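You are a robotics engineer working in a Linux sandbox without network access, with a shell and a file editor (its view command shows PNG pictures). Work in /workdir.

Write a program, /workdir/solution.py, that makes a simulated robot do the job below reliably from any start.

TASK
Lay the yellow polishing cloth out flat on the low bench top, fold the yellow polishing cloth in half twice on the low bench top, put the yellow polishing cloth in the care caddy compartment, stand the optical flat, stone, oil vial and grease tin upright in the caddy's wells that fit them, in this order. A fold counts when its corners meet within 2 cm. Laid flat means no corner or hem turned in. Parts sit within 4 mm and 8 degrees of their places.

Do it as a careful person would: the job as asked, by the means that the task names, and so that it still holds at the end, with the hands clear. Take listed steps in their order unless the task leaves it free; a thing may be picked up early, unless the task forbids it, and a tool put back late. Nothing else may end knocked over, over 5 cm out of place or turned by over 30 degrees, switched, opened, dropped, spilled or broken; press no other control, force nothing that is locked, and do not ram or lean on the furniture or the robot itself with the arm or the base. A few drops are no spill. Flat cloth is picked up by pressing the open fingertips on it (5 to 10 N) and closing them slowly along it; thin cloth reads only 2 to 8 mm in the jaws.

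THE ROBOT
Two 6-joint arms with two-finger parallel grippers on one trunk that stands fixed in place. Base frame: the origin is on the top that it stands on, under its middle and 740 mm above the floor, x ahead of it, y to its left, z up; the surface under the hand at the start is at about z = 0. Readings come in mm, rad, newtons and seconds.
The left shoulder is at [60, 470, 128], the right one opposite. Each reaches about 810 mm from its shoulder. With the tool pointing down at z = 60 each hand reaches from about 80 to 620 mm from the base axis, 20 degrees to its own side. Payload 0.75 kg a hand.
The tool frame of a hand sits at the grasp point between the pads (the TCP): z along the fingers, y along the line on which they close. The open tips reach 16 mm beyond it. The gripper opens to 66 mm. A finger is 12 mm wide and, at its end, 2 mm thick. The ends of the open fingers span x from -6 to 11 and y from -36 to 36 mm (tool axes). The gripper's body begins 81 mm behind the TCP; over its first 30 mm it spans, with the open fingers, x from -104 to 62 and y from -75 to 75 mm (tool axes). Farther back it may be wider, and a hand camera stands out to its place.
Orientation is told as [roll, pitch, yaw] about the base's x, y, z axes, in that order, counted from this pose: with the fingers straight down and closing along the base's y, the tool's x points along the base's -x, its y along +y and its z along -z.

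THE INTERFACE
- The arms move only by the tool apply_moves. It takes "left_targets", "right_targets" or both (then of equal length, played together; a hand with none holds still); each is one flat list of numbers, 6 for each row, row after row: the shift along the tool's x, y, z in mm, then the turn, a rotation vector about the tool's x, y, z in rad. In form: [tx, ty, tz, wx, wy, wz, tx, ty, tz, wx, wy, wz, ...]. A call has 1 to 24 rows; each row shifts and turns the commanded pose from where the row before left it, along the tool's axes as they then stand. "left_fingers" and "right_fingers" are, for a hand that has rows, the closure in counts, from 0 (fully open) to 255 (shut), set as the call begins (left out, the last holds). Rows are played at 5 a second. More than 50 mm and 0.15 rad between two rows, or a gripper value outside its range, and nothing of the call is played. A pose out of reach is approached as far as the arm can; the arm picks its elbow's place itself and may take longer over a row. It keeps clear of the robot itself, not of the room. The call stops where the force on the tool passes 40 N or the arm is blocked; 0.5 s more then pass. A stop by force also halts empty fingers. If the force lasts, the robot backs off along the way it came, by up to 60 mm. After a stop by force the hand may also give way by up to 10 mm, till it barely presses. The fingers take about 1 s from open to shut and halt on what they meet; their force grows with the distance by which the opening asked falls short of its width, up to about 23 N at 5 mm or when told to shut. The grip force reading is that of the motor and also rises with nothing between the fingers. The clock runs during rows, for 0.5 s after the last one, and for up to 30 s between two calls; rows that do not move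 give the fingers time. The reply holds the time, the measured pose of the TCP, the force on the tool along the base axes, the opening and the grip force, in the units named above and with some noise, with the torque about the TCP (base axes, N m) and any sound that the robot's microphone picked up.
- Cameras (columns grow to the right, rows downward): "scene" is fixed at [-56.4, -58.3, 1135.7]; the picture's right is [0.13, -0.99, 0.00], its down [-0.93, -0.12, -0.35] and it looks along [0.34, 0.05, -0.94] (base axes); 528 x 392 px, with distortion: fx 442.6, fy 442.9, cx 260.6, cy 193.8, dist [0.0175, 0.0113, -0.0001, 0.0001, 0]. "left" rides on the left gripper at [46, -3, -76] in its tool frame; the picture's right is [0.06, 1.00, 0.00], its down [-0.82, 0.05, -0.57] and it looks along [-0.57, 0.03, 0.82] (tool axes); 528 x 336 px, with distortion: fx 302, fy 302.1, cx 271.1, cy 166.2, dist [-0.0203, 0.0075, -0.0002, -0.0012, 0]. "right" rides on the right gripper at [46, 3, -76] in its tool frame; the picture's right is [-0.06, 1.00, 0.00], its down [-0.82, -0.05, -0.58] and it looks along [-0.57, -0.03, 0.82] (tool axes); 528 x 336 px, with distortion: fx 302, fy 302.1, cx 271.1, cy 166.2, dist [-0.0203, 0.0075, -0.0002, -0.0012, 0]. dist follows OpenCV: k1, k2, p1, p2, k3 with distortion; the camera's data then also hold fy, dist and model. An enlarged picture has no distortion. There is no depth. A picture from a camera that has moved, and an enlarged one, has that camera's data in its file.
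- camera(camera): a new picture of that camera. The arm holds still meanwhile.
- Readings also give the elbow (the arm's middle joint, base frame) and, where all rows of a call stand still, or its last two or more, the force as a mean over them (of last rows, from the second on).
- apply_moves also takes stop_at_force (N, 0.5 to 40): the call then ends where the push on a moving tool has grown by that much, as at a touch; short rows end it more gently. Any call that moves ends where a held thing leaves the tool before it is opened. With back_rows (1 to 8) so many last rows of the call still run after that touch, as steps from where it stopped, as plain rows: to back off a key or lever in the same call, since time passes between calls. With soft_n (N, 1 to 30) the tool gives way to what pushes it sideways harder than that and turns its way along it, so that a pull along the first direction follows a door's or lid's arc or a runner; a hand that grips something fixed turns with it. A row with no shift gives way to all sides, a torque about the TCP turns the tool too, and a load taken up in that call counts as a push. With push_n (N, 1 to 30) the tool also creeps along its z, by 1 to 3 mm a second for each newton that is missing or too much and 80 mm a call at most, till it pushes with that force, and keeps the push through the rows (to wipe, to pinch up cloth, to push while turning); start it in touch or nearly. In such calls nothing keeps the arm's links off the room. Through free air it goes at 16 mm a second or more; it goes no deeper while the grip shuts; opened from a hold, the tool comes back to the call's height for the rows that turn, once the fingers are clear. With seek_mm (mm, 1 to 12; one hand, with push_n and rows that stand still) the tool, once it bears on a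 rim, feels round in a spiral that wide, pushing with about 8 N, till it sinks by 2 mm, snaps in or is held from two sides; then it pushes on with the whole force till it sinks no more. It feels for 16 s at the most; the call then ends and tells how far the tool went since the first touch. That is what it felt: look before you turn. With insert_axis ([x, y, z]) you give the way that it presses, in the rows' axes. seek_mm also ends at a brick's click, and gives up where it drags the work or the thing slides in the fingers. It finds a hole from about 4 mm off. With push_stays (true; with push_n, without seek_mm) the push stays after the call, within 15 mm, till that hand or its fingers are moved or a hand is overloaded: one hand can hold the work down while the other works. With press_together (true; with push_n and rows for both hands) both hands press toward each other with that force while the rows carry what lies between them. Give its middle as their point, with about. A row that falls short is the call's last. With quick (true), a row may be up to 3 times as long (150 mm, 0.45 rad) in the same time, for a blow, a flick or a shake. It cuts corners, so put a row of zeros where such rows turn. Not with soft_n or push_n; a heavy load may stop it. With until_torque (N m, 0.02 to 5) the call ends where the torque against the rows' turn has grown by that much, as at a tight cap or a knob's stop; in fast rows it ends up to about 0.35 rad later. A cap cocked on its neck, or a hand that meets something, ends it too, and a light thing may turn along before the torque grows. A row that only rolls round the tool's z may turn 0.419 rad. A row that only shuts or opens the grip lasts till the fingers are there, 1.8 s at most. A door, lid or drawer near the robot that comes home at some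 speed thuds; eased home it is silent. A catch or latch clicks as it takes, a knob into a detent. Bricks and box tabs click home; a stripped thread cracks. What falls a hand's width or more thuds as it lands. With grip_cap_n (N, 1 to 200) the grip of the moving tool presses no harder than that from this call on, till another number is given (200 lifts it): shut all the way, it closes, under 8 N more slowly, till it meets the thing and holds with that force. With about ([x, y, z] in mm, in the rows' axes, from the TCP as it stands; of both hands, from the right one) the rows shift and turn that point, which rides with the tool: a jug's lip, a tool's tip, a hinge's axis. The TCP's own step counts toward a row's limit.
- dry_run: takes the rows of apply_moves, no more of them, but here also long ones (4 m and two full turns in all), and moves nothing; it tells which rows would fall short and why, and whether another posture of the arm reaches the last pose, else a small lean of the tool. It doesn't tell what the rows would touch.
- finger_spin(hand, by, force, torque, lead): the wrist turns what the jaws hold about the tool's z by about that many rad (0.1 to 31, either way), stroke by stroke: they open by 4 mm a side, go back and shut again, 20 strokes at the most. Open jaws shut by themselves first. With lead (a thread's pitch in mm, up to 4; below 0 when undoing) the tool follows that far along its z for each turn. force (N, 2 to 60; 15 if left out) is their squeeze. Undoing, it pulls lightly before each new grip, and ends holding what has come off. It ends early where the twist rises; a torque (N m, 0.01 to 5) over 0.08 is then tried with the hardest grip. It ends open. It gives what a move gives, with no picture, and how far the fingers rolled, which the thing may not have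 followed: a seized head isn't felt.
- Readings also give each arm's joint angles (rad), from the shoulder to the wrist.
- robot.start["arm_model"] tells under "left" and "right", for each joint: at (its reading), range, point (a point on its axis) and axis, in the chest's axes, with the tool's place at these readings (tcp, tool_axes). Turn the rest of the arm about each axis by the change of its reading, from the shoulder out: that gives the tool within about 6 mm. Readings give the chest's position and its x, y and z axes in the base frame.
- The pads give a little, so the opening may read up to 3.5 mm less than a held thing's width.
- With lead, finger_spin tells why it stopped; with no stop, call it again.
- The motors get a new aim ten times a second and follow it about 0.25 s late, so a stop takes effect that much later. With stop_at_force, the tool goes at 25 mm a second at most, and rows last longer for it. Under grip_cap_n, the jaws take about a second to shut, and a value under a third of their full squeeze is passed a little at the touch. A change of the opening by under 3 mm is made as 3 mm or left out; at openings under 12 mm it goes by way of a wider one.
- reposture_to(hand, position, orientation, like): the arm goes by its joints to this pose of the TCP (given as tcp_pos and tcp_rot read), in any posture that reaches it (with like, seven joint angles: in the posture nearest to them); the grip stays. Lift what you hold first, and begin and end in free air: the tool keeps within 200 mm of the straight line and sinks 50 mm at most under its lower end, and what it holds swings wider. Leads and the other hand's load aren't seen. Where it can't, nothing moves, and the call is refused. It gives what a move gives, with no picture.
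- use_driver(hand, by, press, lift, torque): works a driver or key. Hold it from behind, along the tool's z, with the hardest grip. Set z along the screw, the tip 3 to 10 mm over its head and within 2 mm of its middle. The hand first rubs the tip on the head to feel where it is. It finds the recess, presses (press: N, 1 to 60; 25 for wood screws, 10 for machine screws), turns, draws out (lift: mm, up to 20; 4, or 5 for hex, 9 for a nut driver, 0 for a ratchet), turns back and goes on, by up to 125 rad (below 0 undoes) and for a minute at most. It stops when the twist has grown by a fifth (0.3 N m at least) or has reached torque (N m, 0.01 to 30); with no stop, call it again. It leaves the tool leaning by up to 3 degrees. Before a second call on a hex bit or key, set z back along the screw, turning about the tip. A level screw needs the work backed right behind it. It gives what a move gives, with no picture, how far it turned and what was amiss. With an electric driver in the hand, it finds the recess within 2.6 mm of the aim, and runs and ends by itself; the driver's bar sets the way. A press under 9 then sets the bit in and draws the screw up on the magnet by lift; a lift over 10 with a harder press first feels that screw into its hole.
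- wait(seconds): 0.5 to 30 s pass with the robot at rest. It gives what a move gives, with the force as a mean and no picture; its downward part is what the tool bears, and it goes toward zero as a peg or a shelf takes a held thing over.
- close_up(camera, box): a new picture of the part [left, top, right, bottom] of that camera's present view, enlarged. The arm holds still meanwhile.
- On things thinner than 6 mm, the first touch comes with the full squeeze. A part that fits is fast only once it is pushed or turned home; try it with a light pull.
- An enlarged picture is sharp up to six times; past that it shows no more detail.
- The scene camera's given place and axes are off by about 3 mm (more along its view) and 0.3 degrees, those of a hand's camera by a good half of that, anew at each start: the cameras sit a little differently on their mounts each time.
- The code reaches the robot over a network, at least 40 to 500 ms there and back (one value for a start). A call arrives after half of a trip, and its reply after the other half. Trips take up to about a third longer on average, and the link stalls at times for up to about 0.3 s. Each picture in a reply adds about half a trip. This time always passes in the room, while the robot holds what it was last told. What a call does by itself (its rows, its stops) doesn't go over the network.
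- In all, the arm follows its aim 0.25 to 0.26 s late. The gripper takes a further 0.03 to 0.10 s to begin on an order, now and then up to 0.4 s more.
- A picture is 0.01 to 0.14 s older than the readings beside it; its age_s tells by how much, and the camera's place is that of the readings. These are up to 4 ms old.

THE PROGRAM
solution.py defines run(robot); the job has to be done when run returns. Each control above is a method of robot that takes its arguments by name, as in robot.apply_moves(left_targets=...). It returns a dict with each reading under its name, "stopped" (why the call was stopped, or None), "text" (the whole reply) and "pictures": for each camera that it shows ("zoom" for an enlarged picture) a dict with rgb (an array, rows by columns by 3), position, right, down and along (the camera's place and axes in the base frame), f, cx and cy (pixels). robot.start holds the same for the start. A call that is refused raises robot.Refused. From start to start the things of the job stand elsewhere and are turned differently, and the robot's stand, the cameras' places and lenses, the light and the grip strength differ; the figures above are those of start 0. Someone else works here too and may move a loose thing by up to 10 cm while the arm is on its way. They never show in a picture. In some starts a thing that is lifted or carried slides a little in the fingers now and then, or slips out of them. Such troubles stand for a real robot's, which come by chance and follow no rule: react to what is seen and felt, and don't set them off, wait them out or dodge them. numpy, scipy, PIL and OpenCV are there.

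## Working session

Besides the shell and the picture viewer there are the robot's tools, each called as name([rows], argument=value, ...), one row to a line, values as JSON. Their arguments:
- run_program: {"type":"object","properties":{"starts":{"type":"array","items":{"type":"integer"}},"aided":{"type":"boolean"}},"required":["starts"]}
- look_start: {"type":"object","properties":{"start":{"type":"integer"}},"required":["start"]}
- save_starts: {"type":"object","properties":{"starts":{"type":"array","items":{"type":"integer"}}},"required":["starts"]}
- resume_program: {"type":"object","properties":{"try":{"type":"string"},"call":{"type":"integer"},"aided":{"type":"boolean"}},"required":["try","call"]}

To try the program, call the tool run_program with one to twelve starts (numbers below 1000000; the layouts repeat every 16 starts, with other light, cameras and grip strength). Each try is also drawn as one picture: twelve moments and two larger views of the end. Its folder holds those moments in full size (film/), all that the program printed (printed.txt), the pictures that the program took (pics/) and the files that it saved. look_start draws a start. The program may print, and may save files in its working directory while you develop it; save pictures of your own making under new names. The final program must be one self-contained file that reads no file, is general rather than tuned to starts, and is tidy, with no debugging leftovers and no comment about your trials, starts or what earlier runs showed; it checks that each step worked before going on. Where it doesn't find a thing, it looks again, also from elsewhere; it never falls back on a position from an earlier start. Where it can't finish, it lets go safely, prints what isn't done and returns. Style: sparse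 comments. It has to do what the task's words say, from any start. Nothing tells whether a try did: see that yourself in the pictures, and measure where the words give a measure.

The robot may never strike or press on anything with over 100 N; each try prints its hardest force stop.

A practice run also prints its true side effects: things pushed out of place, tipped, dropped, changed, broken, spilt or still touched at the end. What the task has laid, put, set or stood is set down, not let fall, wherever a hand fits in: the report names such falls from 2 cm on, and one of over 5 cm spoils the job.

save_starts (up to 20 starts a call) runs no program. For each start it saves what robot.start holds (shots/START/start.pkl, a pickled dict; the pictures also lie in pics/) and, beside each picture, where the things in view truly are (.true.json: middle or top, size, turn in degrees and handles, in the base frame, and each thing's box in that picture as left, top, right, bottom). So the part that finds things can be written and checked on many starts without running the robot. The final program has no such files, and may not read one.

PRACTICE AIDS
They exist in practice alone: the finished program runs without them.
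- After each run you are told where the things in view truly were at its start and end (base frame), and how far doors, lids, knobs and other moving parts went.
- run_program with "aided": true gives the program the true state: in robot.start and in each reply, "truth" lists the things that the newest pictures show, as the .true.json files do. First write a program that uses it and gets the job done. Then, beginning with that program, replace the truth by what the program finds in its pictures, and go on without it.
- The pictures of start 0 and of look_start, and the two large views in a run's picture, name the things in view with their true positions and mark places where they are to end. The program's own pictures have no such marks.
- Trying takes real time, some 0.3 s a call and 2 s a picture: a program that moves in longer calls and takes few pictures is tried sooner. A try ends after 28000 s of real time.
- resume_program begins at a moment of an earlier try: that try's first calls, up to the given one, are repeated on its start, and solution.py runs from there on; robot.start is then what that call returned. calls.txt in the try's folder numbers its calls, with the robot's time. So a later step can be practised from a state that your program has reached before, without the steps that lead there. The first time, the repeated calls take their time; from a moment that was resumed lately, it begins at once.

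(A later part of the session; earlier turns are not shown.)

```bash
cd /workdir && cat src/10_rig.py src/20_see.py
```

```text
# ---------------------------------------------------------------- motion and looking

class Rig:
    def __init__(self, robot):
        self.robot = robot
        self.state = dict(robot.start)
        chest = np.array(self.state["chest position"], float)
        self.arm = {h: Arm(robot.start["arm_model"][h], chest) for h in HANDS}
        self.scene = self.picture("scene")
        self.speckles = None

    def call(self, name, **args):
        reply = getattr(self.robot, name)(**args)
        self.state.update({k: v for k, v in reply.items() if k != "pictures"})
        return reply

    def reading(self, hand):
        R = Rotation.from_euler("xyz", self.state[hand + "_tcp_rot"]).as_matrix() @ DOWN_AXES
        return pose(self.state[hand + "_tcp_pos"], R)

    def where(self, hand):
        return self.arm[hand].true(self.reading(hand))

    def width(self, hand):
        return self.state[hand + "_grip_width"]

    def force(self, hand):
        return np.array(self.state[hand + "_wrist_force"], float)

    def picture(self, camera):
        return View(self.call("camera", camera=camera)["pictures"][camera])

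    def zoom(self, points):
        """A close-up of the scene camera that holds these points."""
        uv = self.scene.project(points)
        size = vec(self.scene.w, self.scene.h)
        half = size / 2 * np.clip((np.ptp(uv, axis=0) / size).max() + 0.01, 1 / 6, 1.0)
        mid = np.clip((uv.min(0) + uv.max(0)) / 2, half, size - half)
        box = [int(round(b)) for b in (*(mid - half), *(mid + half))]
        return View(self.call("close_up", camera="scene", box=box)["pictures"]["zoom"])

    def tiles(self, lo, hi, span=330.0):
        """Close-ups that cover this part of the bench, each about span mm wide."""
        size = vec(self.scene.w, self.scene.h)
        uv = self.scene.project(np.dstack([Grid(lo, np.add(hi, 20), 20).points()] * 2)[..., :3] * [1, 1, 0]).reshape(-1, 2)
        uv = uv[((uv > 0) & (uv < size)).all(1)]
        mid = at(np.add(lo, hi) / 2, 0)
        box = size * np.clip(span * self.scene.K[0, 0] / norm(mid - self.scene.eye) / size[0], 1 / 6, 1.0)
        counts = np.maximum(1, np.ceil((np.ptp(uv, axis=0) - 0.1 * box) / (0.9 * box))).astype(int)
        slack = np.minimum(np.ptp(uv, axis=0) - box, 0) / 2
        starts = [np.linspace(uv[:, k].min() + slack[k], uv[:, k].max() - box[k] - slack[k], counts[k]) for k in (0, 1)]
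        views = []
        for corner in ((u, v) for v in starts[1] for u in starts[0]):
            corner = np.clip(corner, 0, size - box)
            if ((uv > corner + 0.08 * box) & (uv < corner + 0.92 * box)).all(1).any():
                edges = [int(round(b)) for b in (*corner, *(corner + box))]
                views.append(View(self.call("close_up", camera="scene", box=edges)["pictures"]["zoom"]))
        return views

    def look(self, hand, learn=True):
        """A picture of the hand's camera, placed where it truly is."""
        view = self.picture(hand)
        T, arm = self.reading(hand), self.arm[hand]
        view.mount = inv(T) @ view.T
        view.T = arm.true(T) @ view.mount
        view.fixed = bool(learn) and self.speckles is not None and self.locate(view, T, arm)
        view.T = arm.true(T) @ view.mount
        return view

    def locate(self, view, T, arm):
        x = arm.sensitivity(T) @ arm.fit
        for reach in (32, 8, 3) if arm.uncertainty(T) > 2.5 else (10, 3):
            m = self.speckles.matches(view, reach)
            if len(m) >= 12 and reach > 8:
                agree = cv2.estimateAffine2D(m[:, :2].copy(), m[:, 2:].copy(), ransacReprojThreshold=2.0)[1]
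                m = m[agree.ravel() > 0]
            if len(m) < 12:
                return False
            uv = view.project(np.c_[m[:, :2], np.zeros(len(m))])

            def misses(x):
                view.T = pose(T[:3, 3] + x[:3], turn(x[3:]) @ T[:3, :3]) @ view.mount
                return np.r_[((view.on_level(uv)[:, :2] - m[:, 2:]) / 0.4).ravel(), x[:3] / 15, x[3:] / 0.1]

            fit = optimize.least_squares(misses, x, loss="soft_l1", x_scale=[1, 1, 1, 0.01, 0.01, 0.01])
            x = fit.x
            misses(x)
        return len(m) >= 25 and arm.learn(T, x, 2 * np.linalg.inv(fit.jac.T @ fit.jac))

    def play(self, paths, fingers=None, **options):
        """Plays equally long lists of poses, one row each; returns why it stopped, if it did."""
        rows = {}
        for hand, path in paths.items():
            last, rows[hand] = self.reading(hand), []
            for T in path:
                if T is not None and self.arm[hand].margin(T) < -0.15:
                    raise Failed("the %s hand cannot reach %s" % (hand, T[:3, 3].round()))
                T = last if T is None else self.arm[hand].read(T)
                D = inv(last) @ T
                rows[hand].append([*D[:3, 3], *turn_of(D[:3, :3])])
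                last = T
        for i in range(0, len(next(iter(rows.values()))), 24):
            args = {h + "_targets": [round(float(x), 5) for r in rows[h][i:i + 24] for x in r] for h in rows}
            for hand, opening in (fingers or {}).items():
                args[hand + "_fingers"] = int(np.clip(round(255 * (1 - opening / FULL_OPEN)), 0, 255))
            stopped = self.call("apply_moves", **args, **options)["stopped"]
            if stopped:
                return stopped
        return None

    def follow(self, ways, step=40.0, twist=0.13, fingers=None, **options):
        """Moves through way points (equally many for each hand) at up to step mm a row."""
        last = {h: self.where(h) for h in ways}
        paths = {h: [] for h in ways}
        for goals in zip(*ways.values()):
            goals = dict(zip(ways, goals))
            gaps = [inv(last[h]) @ goals[h] for h in ways]
            n = max(1, *(math.ceil(max(norm(D[:3, 3]) / step, norm(turn_of(D[:3, :3])) / twist)) for D in gaps))
            for h in ways:
                paths[h] += [between(last[h], goals[h], (i + 1) / n) for i in range(n)]
            last = goals
        return self.play(paths, fingers, **options)

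    def settle(self, goals, within=1.0, tries=4):
        for _ in range(tries):
            off = {h: [T] for h, T in goals.items() if norm(T[:3, 3] - self.where(h)[:3, 3]) > within}
            if not off or self.follow(off):
                break

    def grip(self, openings, rows=5, **options):
        return self.play({h: [None] * rows for h in openings}, openings, **options)

    def swing(self, hand, A, B, count=12):
        """Way points from A to B that turn about the shoulder and keep the wrist within its range."""
        arm = self.arm[hand]
        c = at(arm.shoulder, 0)
        spin = lambda angle: pose(c - turn([0, 0, angle]) @ c, turn([0, 0, angle]))
        ends = []
        for T in (A, B):
            angle = bearing(T[:3, 3] - arm.hand * T[:3, 2] - c)
            roll = arm.side * arm.inverse(T)[0][5]
            ends.append((angle, roll, spin(-angle) @ T @ pose(0, turn([0, 0, -roll]))))
        (a, r, A0), (b, s, B0) = ends
        return [spin(a + (b - a) * t) @ between(A0, B0, t) @ pose(0, turn([0, 0, r + (s - r) * t]))
                for t in np.linspace(0, 1, count + 1)[1:]]

    def within_reach(self, hand, T):
        """The pose, drawn toward the shoulder if it lies too far out."""
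        arm = self.arm[hand]
        w = T[:3, 3] - arm.hand * T[:3, 2] - arm.shoulder
        most = (arm.upper + arm.fore) * math.cos(0.19)
        if norm(w) <= most:
            return T
        flat = math.hypot(w[0], w[1])
        return shifted(T, at(w, 0) * (math.sqrt(max(most ** 2 - w[2] ** 2, 1.0)) / flat - 1))

    def travel(self, goals, height=150.0, step=45.0, fingers=None):
        """Up to the height, across, and down to the goals."""
        ways = {}
        for hand, B in goals.items():
            A = self.where(hand)
            high = [shifted(T, UP * max(0.0, height - T[2, 3])) for T in (A, B)]
            far = norm((B - A)[:2, 3]) + 300 * norm(turn_of(A[:3, :3].T @ B[:3, :3])) > 15
            way = [high[0]] + self.swing(hand, *high, count=6) if far else [A] * 7
            ways[hand] = [self.within_reach(hand, T) for T in way] + [B]
        stopped = self.follow(ways, step, fingers=fingers)
        for hand, B in goals.items():
            if stopped or norm(B[:3, 3] - self.where(hand)[:3, 3]) > 25:
                raise Failed("the %s hand did not get to its place (%s)" % (hand, stopped))

    def park(self, *hands):
        goals = {}
        for hand in hands or HANDS:
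            arm = self.arm[hand]
            out = -1.05 * arm.side
            goals[hand] = pose(at(arm.shoulder + 290 * heading(out), 250), pointing_down(out))
        goals = {h: T for h, T in goals.items() if norm(T[:3, 3] - self.where(h)[:3, 3]) > 30}
        if goals:
            self.travel(goals, 200.0)


def tip_pose(tip, R):
    return pose(tip - R @ FINGER_END, R)


def tip_of(T):
    return apply(T, FINGER_END)


def leaning(yaw, lean):
    """Tool axes whose closing line stays level while the fingers lean toward the yaw."""
    return pointing_down(yaw, heading(yaw)[:2] * lean)


def stretch_to(arm, tip, R, most=575.0):
    """The pose with its fingertips at tip, leaning away from the shoulder as far as reach demands."""
    out = unit(at(tip - arm.shoulder, 0))
    for extra in np.arange(0, 1.6, 0.02):
        T = tip_pose(tip, turn(np.cross(out, UP) * extra) @ R)
        if norm(T[:3, 3] - arm.hand * T[:3, 2] - arm.shoulder) <= most:
            break
    return T


# ---------------------------------------------------------------- finding things

BENCH = Grid((0, -760), (720, 640), 4.0)
CADDY_HALF = vec(115, 150)
CADDY_TOP, CADDY_FLOOR = 22.0, 5.0
TRAY_MID, TRAY_HALF = vec(0, -35), 108.4
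WELLS = {"flat": (vec(-84.1, 112), 23.3), "stone": (vec(-21.3, 112), vec(10.5, 26.5)),
         "vial": (vec(30.5, 112), 15.3), "tin": (vec(88.4, 112), 19.3)}


def white_of(view):
    """The bench top's colour in this picture."""
    top = BENCH.warp(view, view.rgb)[20:140, 70:320].reshape(-1, 3).astype(float)
    top = top[top.min(1) > 40]
    top = top[np.ptp(top, axis=1) < 0.3 * top.mean(1)]
    if len(top) < 30:
        return np.full(3, 200.0)
    return np.median(top[top.mean(1) >= np.percentile(top.mean(1), 40)], axis=0)


def colours(view, white):
    """Masks of the colours that the things have."""
    hue, sat, val = cv2.split(cv2.cvtColor((view.rgb / white).astype(np.float32), cv2.COLOR_RGB2HSV))
    band = lambda lo, hi: (hue - lo) % 360 < hi - lo
    return {"yellow": band(35, 66) & (sat > 0.42) & (val > 0.16),
            "wood": band(12, 35) & (sat > 0.3) & (sat < 0.7) & (val > 0.42),
            "green": band(95, 175) & (sat > 0.18) & (val > 0.12),
            "red": band(-20, 11) & (sat > 0.3) & (val > 0.2),
            "blue": band(200, 245) & (sat > 0.42) & (val > 0.12),
            "slate": (sat < 0.3) & (val > 0.4) & (val < 0.75),
            "dark": (val < 0.42) & (sat < 0.42),
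            "light": (sat < 0.2) & (val > 0.72)}


def rectangle(mid, half):
    return np.asarray(mid, float) + np.array([[-1, -1], [1, -1], [1, 1], [-1, 1]]) * half


def circle(mid, radius, count=32):
    a = np.linspace(0, 2 * math.pi, count, endpoint=False)
    return np.asarray(mid, float) + radius * np.c_[np.cos(a), np.sin(a)]


def level(P, z=0.0):
    P = np.asarray(P, float)
    return np.concatenate([P[..., :2], np.full(P.shape[:-1] + (1,), z)], -1)


def flat_pose(x, y, yaw, z=0.0):
    return pose(vec(x, y, z), turn([0, 0, yaw]))


def yaw_of(T):
    return bearing(T[:3, 0])


def along_outline(polygon, spacing=6.0, skip=3.0):
    """Points on a counter-clockwise polygon's sides, and the sides' outward normals."""
    points, normals = [], []
    for a, b in zip(polygon, np.roll(polygon, -1, 0)):
        d, length = unit(b - a), norm(b - a)
        marks = np.linspace(skip, length - skip, max(2, int(length / spacing))) if length > 3 * skip else [length / 2]
        points += [a + d * s for s in marks]
        normals += [(d[1], -d[0])] * len(marks)
    return np.array(points), np.array(normals)


def best_match(layers, reach, yaws):
    """The level pose at which painted patterns fit top views best; layers are (top view, paint(grid, pose))."""
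    n = math.ceil(reach / BENCH.cell)
    patch = Grid(-np.full(2, n * BENCH.cell), np.full(2, (n + 0.5) * BENCH.cell), BENCH.cell)
    best = (-np.inf, None)
    for yaw in yaws:
        T = flat_pose(0, 0, yaw)
        score = sum(cv2.filter2D(top, -1, paint(patch, T).astype(np.float32), borderType=cv2.BORDER_CONSTANT)
                    for top, paint in layers)
        _, most, _, cell = cv2.minMaxLoc(score)
        if most > best[0]:
            best = (most, flat_pose(*BENCH.to_world(cell), yaw))
    return best[0] * BENCH.cell ** 2, best[1]


def edge_offsets(view, uv, normals, reach, darker=False):
    """How far (px) along each normal the strongest edge lies, and how strong it is."""
    steps = np.arange(-reach - 1, reach + 1.01, 0.5)
    path = (uv[:, None] + normals[:, None] * steps[:, None]).astype(np.float32)
    profile = np.sqrt(cv2.remap(view.rgb.astype(np.float32), path[..., 0], path[..., 1], cv2.INTER_LINEAR))
    slope = ndimage.gaussian_filter1d(profile, 1.6, axis=1, order=1)
    strength = (np.maximum(-slope.sum(2), 0) / 1.7 if darker else np.linalg.norm(slope, axis=2))[:, 1:-1]
    steps = steps[1:-1]
    i = np.argmax(strength * np.exp(-0.5 * (steps / reach) ** 2), axis=1).clip(1, len(steps) - 2)
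    a, b, c = (strength[np.arange(len(i)), i + k] for k in (-1, 0, 1))
    inside = ((path > 1) & (path < [view.w - 2, view.h - 2])).all((1, 2))
    peak = (b >= a) & (b >= c) & inside
    return steps[i] + 0.25 * ((a - c) / np.minimum(a - 2 * b + c, -1e-6)).clip(-2, 2), b * peak


def fit_edges(views, edges, x, spread, reaches, darker=False):
    """Moves the parameters x till edges(x, view) -> (points, tangents, shifts by x) lie on the pictures' edges.

    Returns them with the share of points that found their edge."""
    start, x, share = np.array(x, float), np.array(x, float), 0.0
    for reach in reaches:
        rows, misses, total = [], [], 0
        for view in views:
            P, N, shift = edges(x, view)
            uv = view.project(P)
            keep = ((uv > 3) & (uv < [view.w - 4, view.h - 4])).all(1) & ((P - view.eye) @ view.T[:3, 2] > 20)
            if getattr(view, "hidden", None) is not None:
                keep[keep] = ~view.hidden[uv[keep, 1].astype(int), uv[keep, 0].astype(int)]
            if keep.sum() < 4:
                continue
            P, N, shift, uv = P[keep], N[keep], shift[keep], uv[keep]
            tangent = view.project(P + N) - uv
            n = tangent[:, ::-1] * [1, -1] / np.linalg.norm(tangent, axis=1, keepdims=True).clip(1e-6)
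            scale = np.median(view.K[0, 0] / ((P - view.eye) @ view.T[:3, 2]))
            offset, strength = edge_offsets(view, uv, n, max(2.0, reach * scale), darker)
            slopes = np.stack([((view.project(P + 0.01 * shift[:, k]) - uv) * n).sum(1) / 0.01
                               for k in range(len(x))], 1)
            good = strength > 0.12
            rows.append(slopes[good] / scale)
            misses.append(offset[good] / scale)
            total += len(P)
        if not rows or sum(map(len, misses)) < 8:
            return x, 0.0
        A, y, step = np.vstack(rows), np.concatenate(misses), np.zeros(len(x))
        for _ in range(6):
            w = 4 / (1 + ((y - A @ step) / max(0.4, reach / 4)) ** 2)
            step = np.linalg.solve(A.T @ (A * w[:, None]) + np.diag(1 / np.square(spread)),
                                   A.T @ (w * y) + (start - x) / np.square(spread))
        x += step
        share = (abs(y - A @ step) < 0.8).sum() / total
    return x, share


def well_outline(name):
    mid, size = WELLS[name]
    return rectangle(mid, size) if name == "stone" else circle(mid, size, 40)


def paint_caddy(grid, T, wood):
    place = lambda polygon: apply(T, level(polygon))
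    holes = grid.fill(place(rectangle(TRAY_MID, TRAY_HALF)))
    for name in WELLS:
        grid.fill(place(well_outline(name)), holes)
    top = grid.fill(place(rectangle((0, 0), CADDY_HALF))) * (1.0 - holes)
    return 3 * top - holes if wood else holes - top


def guess_caddy(view, white):
    masks = colours(view, white)
    layers = [(BENCH.warp(view, masks[c].astype(np.float32), CADDY_TOP), lambda g, T, w=c == "wood": paint_caddy(g, T, w))
              for c in ("wood", "green")]
    score, T = best_match(layers, 195, np.radians(np.arange(0, 360, 4)))
    return T if score > 20000 else None


def fit_rims(views, T, outlines, reaches, spread=(10, 10, 0.1)):
    """Fits the caddy's pose to the rims of these hollows."""
    P, N = (np.vstack(a) for a in zip(*(along_outline(o, 4.0, 2.0) for o in outlines)))
    P, D = level(P, CADDY_TOP), np.cross(UP, level(N))

    def edges(x, view):
        M = flat_pose(*x)
        Q = apply(M, P)
        return Q, D @ M[:3, :3].T, np.stack([Q * 0 + (1, 0, 0), Q * 0 + (0, 1, 0), np.cross(UP, Q - M[:3, 3])], 1)

    x, share = fit_edges(views, edges, [*T[:2, 3], yaw_of(T)], spread, reaches, darker=True)
    return flat_pose(*x), share


def fit_caddy(views, T, reaches=(9, 6, 3, 2, 1.5)):
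    return fit_rims(views, T, [rectangle(TRAY_MID, TRAY_HALF)] + [well_outline(n) for n in WELLS], reaches)


class Outline:
    """The cloth's outline on the bench."""

    def __init__(self, view, white):
        self.grid = Grid((-40, -640), (740, 640), 1.0)
        yellow = self.grid.warp(view, colours(view, white)["yellow"].astype(np.float32), 2.0) > 0.5
        mask = cv2.morphologyEx(yellow.astype(np.uint8), cv2.MORPH_CLOSE, disc(2))
        contours = cv2.findContours(mask, cv2.RETR_EXTERNAL, cv2.CHAIN_APPROX_NONE)[0]
        contour = max(contours, key=cv2.contourArea, default=None)
        self.area = 0.0 if contour is None else cv2.contourArea(contour)
        if self.area < 500:
            return
        self.mask = cv2.drawContours(np.zeros_like(mask), [contour], 0, 1, -1)
        P = ndimage.gaussian_filter1d(self.grid.to_world(contour[:, 0]), 1.0, axis=0, mode="wrap")
        P = np.vstack([P, P[:1]])[::1 if cv2.contourArea(P.astype(np.float32), True) > 0 else -1]
        run = np.r_[0, np.cumsum(np.linalg.norm(np.diff(P, axis=0), axis=1))]
        self.points = np.c_[tuple(np.interp(np.arange(0, run[-1]), run, P[:, k]) for k in (0, 1))]
        self.mid = self.grid.to_world(np.argwhere(self.mask).mean(0)[::-1])

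    def covers(self, P):
        return self.grid.sample(self.mask, P) > 0.5

    def angles(self, near, far):
        """The inner angle at each point, between the stretches from near to far mm on either side."""
        a, b = (np.roll(self.points, k * far, 0) - np.roll(self.points, k * near, 0) for k in (-1, 1))
        return (np.arctan2(b[:, 1], b[:, 0]) - np.arctan2(a[:, 1], a[:, 0])) % (2 * math.pi), a, b

    def straight(self, i, way, slack=6.0):
        """How far the outline runs straight from point i."""
        P = np.roll(self.points, -i, 0)
        P = (P if way > 0 else np.roll(P[::-1], 1, 0)) - P[0]
        length = 0.0
        for k in range(20, min(len(P) // 2, 460), 4):
            d = unit(P[k])
            if abs(P[:k] @ [d[1], -d[0]]).max() > slack + 0.015 * k:
                break
            length = norm(P[k])
        return length

    def tips(self):
        """The outline's convex corners."""
        close, wide = self.angles(0, 9)[0], self.angles(0, 24)[0]
        sides, a, b = self.angles(5, 30)
        bend = close + wide
        found = []
        for i in np.flatnonzero((bend == ndimage.minimum_filter1d(bend, 41, mode="wrap")) & (wide < 2.5)):
            inward = turn([0, 0, sides[i] / 2])[:2, :2] @ unit(a[i])
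            found.append({"at": self.points[i], "index": i, "angle": sides[i], "blunt": close[i] - sides[i],
                          "inward": inward, "ahead": self.straight(i, 1), "behind": self.straight(i, -1)})
        return found

    def hold_near(self, tip, toward, span):
        """Where fingers span mm apart, closing across the direction toward, find cloth near this tip."""
        side, offsets = vec(-toward[1], toward[0]), np.arange(-90.0, 91.0)
        for inset in range(14, 62, 2):
            line = tip + inset * toward + offsets[:, None] * side
            room = ndimage.minimum_filter1d(self.covers(line).astype(np.uint8), int(span) + 4) > 0
            room &= abs(offsets) < span / 2 + 14
            if room.any():
                return line[room][np.argmin(abs(offsets[room]))]
        return tip + 40 * toward
```

```bash
cd /workdir && cat src/30_job.py src/40_cloth.py exp/dbg.py
```

```text
# ---------------------------------------------------------------- the bench and the caddy

BODY = np.array([[x, y, z] for x in (-104, -50, 0, 62) for y in (-75, 0, 75) for z in (-81, -111)], float)


def hand_points(T, opening):
    """Points on the fingers and the gripper's body."""
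    depth = np.array([0, 8, 16, 28, 45, 70.0])
    fingers = [[x + 0.12 * d * np.sign(x), s * (opening / 2 + t * (2 + 0.42 * d)), FINGER_END[2] - d]
               for d in depth for x in (-6, 11) for s in (-1, 1) for t in (0, 1)]
    return apply(T, fingers), apply(T, BODY)


def ease(arm, poses):
    """How comfortably the arm takes all these poses; below 0 it may not."""
    margin = min(arm.margin(T) for T in poses)
    return min(margin, 0.05 + 0.2 * margin, 0.11)


class Bench:
    def __init__(self, rig):
        self.rig = rig
        self.white = white_of(rig.scene)
        self.caddy = None

    def overview(self):
        self.rig.park()
        self.rig.scene = self.rig.picture("scene")
        return self.rig.scene

    def find_caddy(self):
        rig = self.rig
        guess = guess_caddy(self.overview(), self.white)
        if guess is not None:
            T, share = fit_caddy([rig.zoom(apply(guess, level(rectangle((0, 0), CADDY_HALF + 15), CADDY_TOP)))], guess)
            log("caddy", T[:2, 3], math.degrees(yaw_of(T)), share)
            if share > 0.35:
                self.caddy = T
                return T
        raise Failed("the caddy is not to be seen")

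    def hitches(self):
        """Stretches of wall that the fingers can grip, as (middle, outward bearing, thickness) in the caddy's frame."""
        wall = CADDY_HALF[0] - TRAY_HALF
        for s in np.arange(-84.0, 85.0, 12.0):
            yield vec(s, wall / 2 - CADDY_HALF[1]), -math.pi / 2, wall
            for side in (-1, 1):
                yield vec(side * (CADDY_HALF[0] - wall / 2), TRAY_MID[1] + s), math.pi / 2 * (1 - side), wall
        for mid, size in WELLS.values():
            rim = mid[1] + np.max(size)
            yield vec(mid[0], (rim + CADDY_HALF[1]) / 2), math.pi / 2, CADDY_HALF[1] - rim

    def plan_tow(self, start, goal):
        way, best = unit(goal[:2, 3] - start[:2, 3]), (-np.inf,)
        for mid, outward, wall in self.hitches():
            pull = unit(start[:2, :2] @ mid) @ way
            if abs(pull) < 0.9:
                continue
            for hand, side, lean in ((h, s, k) for h in HANDS for s in (-1, 1) for k in np.arange(-0.6, 0.61, 0.15)):
                grip = tip_pose(at(mid, CADDY_TOP - 10), leaning(outward + side * math.pi / 2, lean))
                poses = [start @ grip, shifted(start @ grip, 50 * UP), goal @ grip, shifted(goal @ grip, 50 * UP)]
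                comfort = ease(self.rig.arm[hand], poses)
                score = 5 * comfort - math.acos(abs(pull)) + 0.3 * (pull > 0) - 0.2 * abs(lean)
                if comfort > 0 and score > best[0]:
                    best = (score, hand, grip, wall)
        return best[1:]

    def slide_caddy(self, goal, within=12.0):
        rig = self.rig
        for _ in range(5):
            start = self.caddy
            if norm(goal[:2, 3] - start[:2, 3]) < within:
                return
            for share in (1.0, 0.75, 0.5, 0.25):
                end = between(start, goal, share)
                plan = self.plan_tow(start, end)
                if plan:
                    break
            else:
                break
            hand, grip, wall = plan
            opening = wall + 16
            rig.travel({hand: shifted(start @ grip, 55 * UP)}, fingers={hand: FULL_OPEN})
            view = rig.look(hand)
            seen, share = fit_caddy([view], start, (5, 3, 2))
            log("tow", hand, grip[:3, 3], seen[:2, 3] - start[:2, 3], share)
            if share > 0.3 and norm(seen[:2, 3] - start[:2, 3]) < 8:
                T = start @ grip
                rig.follow({hand: [shifted(T, 18 * UP)]}, 15, fingers={hand: opening})
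                rig.settle({hand: shifted(T, 18 * UP)}, 1.5)
                rig.follow({hand: [T]}, 8)
                rig.grip({hand: 0}, 3)
                log("  grip", rig.width(hand), wall, rig.where(hand)[:3, 3] - T[:3, 3])
                if abs(rig.width(hand) - wall) < 5:
                    stop = rig.follow({hand: [end @ grip]}, 16)
                    log("  towed", stop, rig.where(hand)[:3, 3] - (end @ grip)[:3, 3], rig.force(hand), rig.width(hand))
                    rig.settle({hand: end @ grip}, 3.0, 2)
                rig.grip({hand: opening}, 3)
                rig.follow({hand: [shifted(rig.where(hand), 50 * UP)]}, 20)
            self.find_caddy()
        if norm(goal[:2, 3] - self.caddy[:2, 3]) > 3 * within:
            raise Failed("the caddy could not be slid")


# ---------------------------------------------------------------- the cloth

SIDE = 313.0
PINCH = 48.0


def other(hand):
    return HANDS[1 - HANDS.index(hand)]


class Cloth:
    def __init__(self, bench, left_limit):
        self.bench, self.rig = bench, bench.rig
        self.left_limit = left_limit
        self.outline = None

    def look(self):
        rough = Outline(self.bench.overview(), self.bench.white)
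        if rough.area < 5000:
            raise Failed("the cloth is not to be seen")
        self.view = self.rig.zoom(np.vstack([level(rough.points + d, z) for d in (-20, 20) for z in (0, 10)]))
        self.outline = Outline(self.view, self.bench.white)
        return self.outline

    def pinch_pose(self, hand, spot, along, free=0.0, later=()):
        """The best pose to pinch a ridge that runs along this bearing, give or take free."""
        arm, best = self.rig.arm[hand], (-np.inf, None)
        for off in np.linspace(-free, free, 7 if free else 1):
            for yaw in (along + off, along + off + math.pi):
                for lean in np.arange(-0.7, 0.71, 0.1):
                    T = tip_pose(at(spot, 0), leaning(yaw, lean))
                    comfort = ease(arm, [T, shifted(T, 50 * UP)])
                    score = 8 * comfort - 0.5 * abs(lean) - 0.4 * abs(off) - 0.15 * abs(arm.inverse(T)[0][5])
                    if comfort > 0 and score > best[0]:
                        best = (score, T)
        return best

    def pinch(self, goals, opening=PINCH):
        rig = self.rig
        rig.travel({h: shifted(T, 50 * UP) for h, T in goals.items()}, 130, fingers={h: opening for h in goals})
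        near = {h: shifted(T, 8 * UP) for h, T in goals.items()}
        rig.follow({h: [T] for h, T in near.items()}, 15)
        rig.settle(near, 2.0, 2)
        rig.play({h: [None] * 6 for h in goals}, push_n=7)
        rig.grip({h: 0 for h in goals}, 6, push_n=7)
        log("  pinch", [(h, tip_of(rig.where(h)) - tip_of(T), rig.width(h)) for h, T in goals.items()])
        stopped = rig.follow({h: [shifted(T, 35 * UP)] for h, T in goals.items()}, 12)
        log("  lifted", stopped, [(h, tip_of(rig.where(h))[2], rig.width(h)) for h, T in goals.items()])
        return not stopped and self.holds(goals)

    def holds(self, hands):
        return all(self.rig.width(h) > 0.7 for h in hands)

    def carry(self, ways, step=25.0, **options):
        """Moves the fingertips through (place, tool axes) stations, leaning where reach demands it."""
        rig, paths = self.rig, {}
        for hand, stations in ways.items():
            arm, paths[hand] = rig.arm[hand], []
            last = pose(tip_of(rig.where(hand)), rig.where(hand)[:3, :3])
            for tip, R in stations:
                goal = pose(tip, R)
                for s in (0.25, 0.5, 0.75, 1.0):
                    M = between(last, goal, s)
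                    paths[hand].append(stretch_to(arm, M[:3, 3], M[:3, :3]))
                last = goal
        stopped = rig.follow(paths, step, **options)
        if stopped:
            log("  carry", stopped)
        return not stopped and self.holds(ways)

    def let_go(self, hands, away=(0, 0, 0)):
        rig = self.rig
        rig.grip({h: 36 for h in hands}, 3)
        self.carry({h: [(tip_of(rig.where(h)) + 80 * UP + away, rig.where(h)[:3, :3])] for h in hands}, 20)

    def facing(self, hand, tip):
        return pointing_down(bearing(tip - self.rig.arm[hand].shoulder))

    def trail(self, hand, T, tail, head):
        """Lifts the cloth by one pinch and draws it out on the bench from tail to head."""
        if self.pinch({hand: T}):
            start, way = tip_of(T), unit(at(head - tail, 0))
            reach = SIDE * math.sqrt(2)
            high = self.rig.arm[hand].shoulder + 470 * unit(at(tail - self.rig.arm[hand].shoulder[:2], 0))
            stations = [at(start + 0.3 * (high - start), 220), at(high, reach + 20), at(tail, reach - 20),
                        at(head, 50) - 50 * way, at(head, 12)]
            self.carry({hand: [(p, self.facing(hand, p)) for p in stations]}, 28)
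        self.let_go([hand])

    def spread(self, goals, body, span):
        """Lifts the cloth by two pinches, and lays it down in the work space, its body trailing."""
        rig = self.rig
        if self.pinch(goals):
            tips = {h: tip_of(T) for h, T in goals.items()}
            line = bearing(tips["left"] - tips["right"])
            swing = turn([0, 0, wrap(math.pi / 2 - line)])
            way = -np.sign((swing @ at(body, 0))[0])
            now = norm(tips["left"] - tips["right"])
            mid = (tips["left"] + tips["right"]) / 2
            y = self.left_limit - max(span, SIDE - 30) / 2 - 25
            upright = {h: pointing_down(bearing(-T[:3, 0])) for h, T in goals.items()}

            def stations(places):
                return {h: [(vec(x, y + s * width / 2, z), swing @ upright[h]) for x, z, width in places]
                        for h, s in zip(HANDS, (1, -1))}

            x = 320 - way * 140
            ok = self.carry({h: [(at(tips[h], 130), upright[h])] for h in HANDS}) and self.carry(stations([(x, 350, now)]))
            if ok:
                log("  up", now, span, norm(tip_of(rig.where("left")) - tip_of(rig.where("right"))), rig.force("left"), rig.force("right"))
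                self.carry(stations([(x, 350, span)]), 10)
                log("  wide", norm(tip_of(rig.where("left")) - tip_of(rig.where("right"))), rig.force("left"), rig.force("right"))
                self.carry(stations([(x - way * 20, 290, span), (x + way * 230, 50, span), (x + way * 290, 10, span)]))
        self.let_go(HANDS)

    def pair_plan(self, a, b):
        shape = self.outline
        u = unit(b["at"] - a["at"])
        spots = [shape.hold_near(a["at"], u, PINCH), shape.hold_near(b["at"], -u, PINCH)]
        u = unit(spots[1] - spots[0])
        side = vec(-u[1], u[0])
        body = side * np.sign((shape.mid - spots[0]) @ side)
        best = (-np.inf,)
        for order in (spots, spots[::-1]):
            poses = [self.pinch_pose(h, p, bearing(u)) for h, p in zip(HANDS, order)]
            score = poses[0][0] + poses[1][0] + unit(order[0] - order[1])[1]
            if score > best[0]:
                best = (score, {h: p[1] for h, p in zip(HANDS, poses)}, body, norm(spots[1] - spots[0]))
        return best[1:]

    def flatten_step(self, turn_no):
        shape = self.outline
        tips = shape.tips()
        square = lambda t: abs(t["angle"] - math.pi / 2) < 0.3 and t["blunt"] < 0.5
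        length = max(norm(a["at"] - b["at"]) for a in tips for b in tips)
        options = []
        for a in tips:
            for b in tips:
                d = norm(a["at"] - b["at"])
                if a["index"] < b["index"] and SIDE - 35 < d < SIDE + 70:
                    edge = max(min(a["ahead"], b["behind"]), min(b["ahead"], a["behind"])) > d - 25
                    score = 2 * edge + square(a) + square(b) - abs(d - SIDE) / 40 - max(a["angle"], b["angle"]) / 2
                    options.append((score, a, b, d, edge))
        if turn_no >= 2:
            for score, a, b, d, edge in sorted(options, key=lambda o: -o[0]):
                plan = self.pair_plan(a, b)
                log(" pair", round(score, 2), a["at"], b["at"], round(d), edge, bool(plan))
                if plan:
                    return self.spread(plan[0], plan[1], plan[2] + 5)
        choices = []
        for t in tips:
            spot = shape.hold_near(t["at"], t["inward"], PINCH)
            for hand in HANDS:
                score, T = self.pinch_pose(hand, spot, bearing(t["inward"]), 0.6)
                if T is not None:
                    fresh = min(norm(t["at"] - self.head), 250) / 100 if turn_no else -t["at"][1] / 100
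                    choices.append((fresh + square(t) - t["angle"] - t["blunt"] + 0.3 * score + 0.3 * (hand == "right"), hand, T, t))
        _, hand, T, t = max(choices, key=lambda c: c[0])
        y = self.left_limit
        tail, self.head = (vec(330, y - 200), vec(470, y + 200)) if hand == "left" else (vec(170, y - 70), vec(470, y - 410))
        log(" single", hand, t["at"], t["angle"])
        self.trail(hand, T, tail, self.head)
import pickle, time
np.set_printoptions(precision=1, suppress=True, linewidth=200)
_log = open('log.txt', 'a')
def log(*a):
    print(*a, file=_log, flush=True)
def truth(rig):
    return {t['name'].split()[-1]: t for t in rig.state.get('truth', [])}
def dump(name, obj):
    pickle.dump(obj, open(name + '.pkl', 'wb'))
def save(name, view):
    cv2.imwrite(name + '.png', (view.rgb if hasattr(view, 'rgb') else view)[..., ::-1])
def corners(rig):
    return np.array(truth(rig)['cloth']['own_corners'])
def calibrate(rig):
    rig.park()
    views = rig.tiles((60, -470), (620, 540))
    rig.speckles = Speckles(views, Grid((0, -560), (680, 600)))
    log('tiles', len(views)); dump('tiles', ([v.__dict__ for v in views], rig.scene.__dict__, truth(rig)))
    for h, sg in (('left', 1), ('right', -1)):
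        for p, yaw, lean in (((400, 170, 120), -0.2, (0, 0)), ((260, 60, 90), -1.6, (0.1, -0.3)), ((200, 120, 120), -0.4, (-.2, .1))) if h == 'left' else (((180, -100, 110), 1.6, (0, 0)), ((260, 60, 100), 0.3, (0.1, 0.4)), ((230, -20, 90), 2.2, (0.3, 0.1))):
            T = pose(vec(*p), pointing_down(yaw, lean))
            rig.travel({h: T})
            before = rig.where(h)
            v = rig.look(h)
            log(h, v.fixed, rig.where(h)[:3, 3] - before[:3, 3], round(rig.arm[h].uncertainty(T),1))
        rig.park(h)
    dump('cal', ((rig.speckles.map, rig.speckles.known), {h: (rig.arm[h].fit, rig.arm[h].doubt) for h in HANDS}, rig.scene.__dict__))
def restore(rig, run):
    (m, k), fits, scene = pickle.load(open('/workdir/runs/%s/cal.pkl' % run, 'rb'))
    rig.speckles = Speckles([], Grid((0, -560), (680, 600))); rig.speckles.map, rig.speckles.known = m, k
    for h in HANDS: rig.arm[h].fit, rig.arm[h].doubt = fits[h]
    rig.scene.__dict__.update(scene)
def box(c, a, b=None, zs=(0,)):
    b = a if b is None else b
    return np.array([[c[0] + i * a, c[1] + j * b, z] for i in (-1, 1) for j in (-1, 1) for z in zs])
def show(cloth, name):
    rig = cloth.rig; sh = cloth.outline
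    g = Grid(sh.mid - 240, sh.mid + 240, 1.0)
    im = g.warp(cloth.view, cloth.view.rgb, 2)
    for t in sh.tips():
        c = tuple(g.to_cell(t['at']).astype(int).tolist()); cv2.circle(im, c, 5, (255, 0, 0), 1)
    if truth(rig):
        C = corners(rig)
        for k, c in enumerate(C): cv2.drawMarker(im, tuple(g.to_cell(c).astype(int).tolist()), (0, 0, 255), cv2.MARKER_CROSS, 9, 2)
        log(name, C.astype(int).tolist(), 'sides', np.linalg.norm(C - np.roll(C, -1, 0), axis=1), truth(rig)['cloth']['lies_open'], 'top', truth(rig)['cloth']['top_z'])
    log(name, 'area', round(sh.area), 't', rig.state['time_s'], 'call', rig.calls)
    save(name, im[::-1, ::-1])
    dump(name, (cloth.view.__dict__, cloth.bench.white, truth(rig)))
_call = Rig.call
def _counted(self, name, **a):
    self.calls = getattr(self, 'calls', 0) + 1
    return _call(self, name, **a)
Rig.call = _counted
def true_left_limit(rig):
    T = truth(rig); b = T['board']
    ys = [apply(flat_pose(*b['centre'][:2], math.radians(b['yaw'])), level(rectangle((0, 0), vec(130, 40))))[:, 1].min()]
    ys += [T[n]['centre'][1] - 38 for n in ('flat', 'stone', 'vial', 'tin') if n in T]
    return min(170, min(ys) - 15)
_play = Rig.play
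def _checked(self, paths, fingers=None, **o):
    s = _play(self, paths, fingers, **o)
    for h, p in paths.items():
        if p[-1] is not None and not s and norm(p[-1][:3, 3] - self.where(h)[:3, 3]) > 30:
            log('SHORT', h, p[-1][:3, 3], self.where(h)[:3, 3], 'call', self.calls, [l for l in self.state['text'].split('\n') if not l.startswith(('left', 'right', 'chest', 'time', 'truth'))][:3])
    return s
Rig.play = _checked
```

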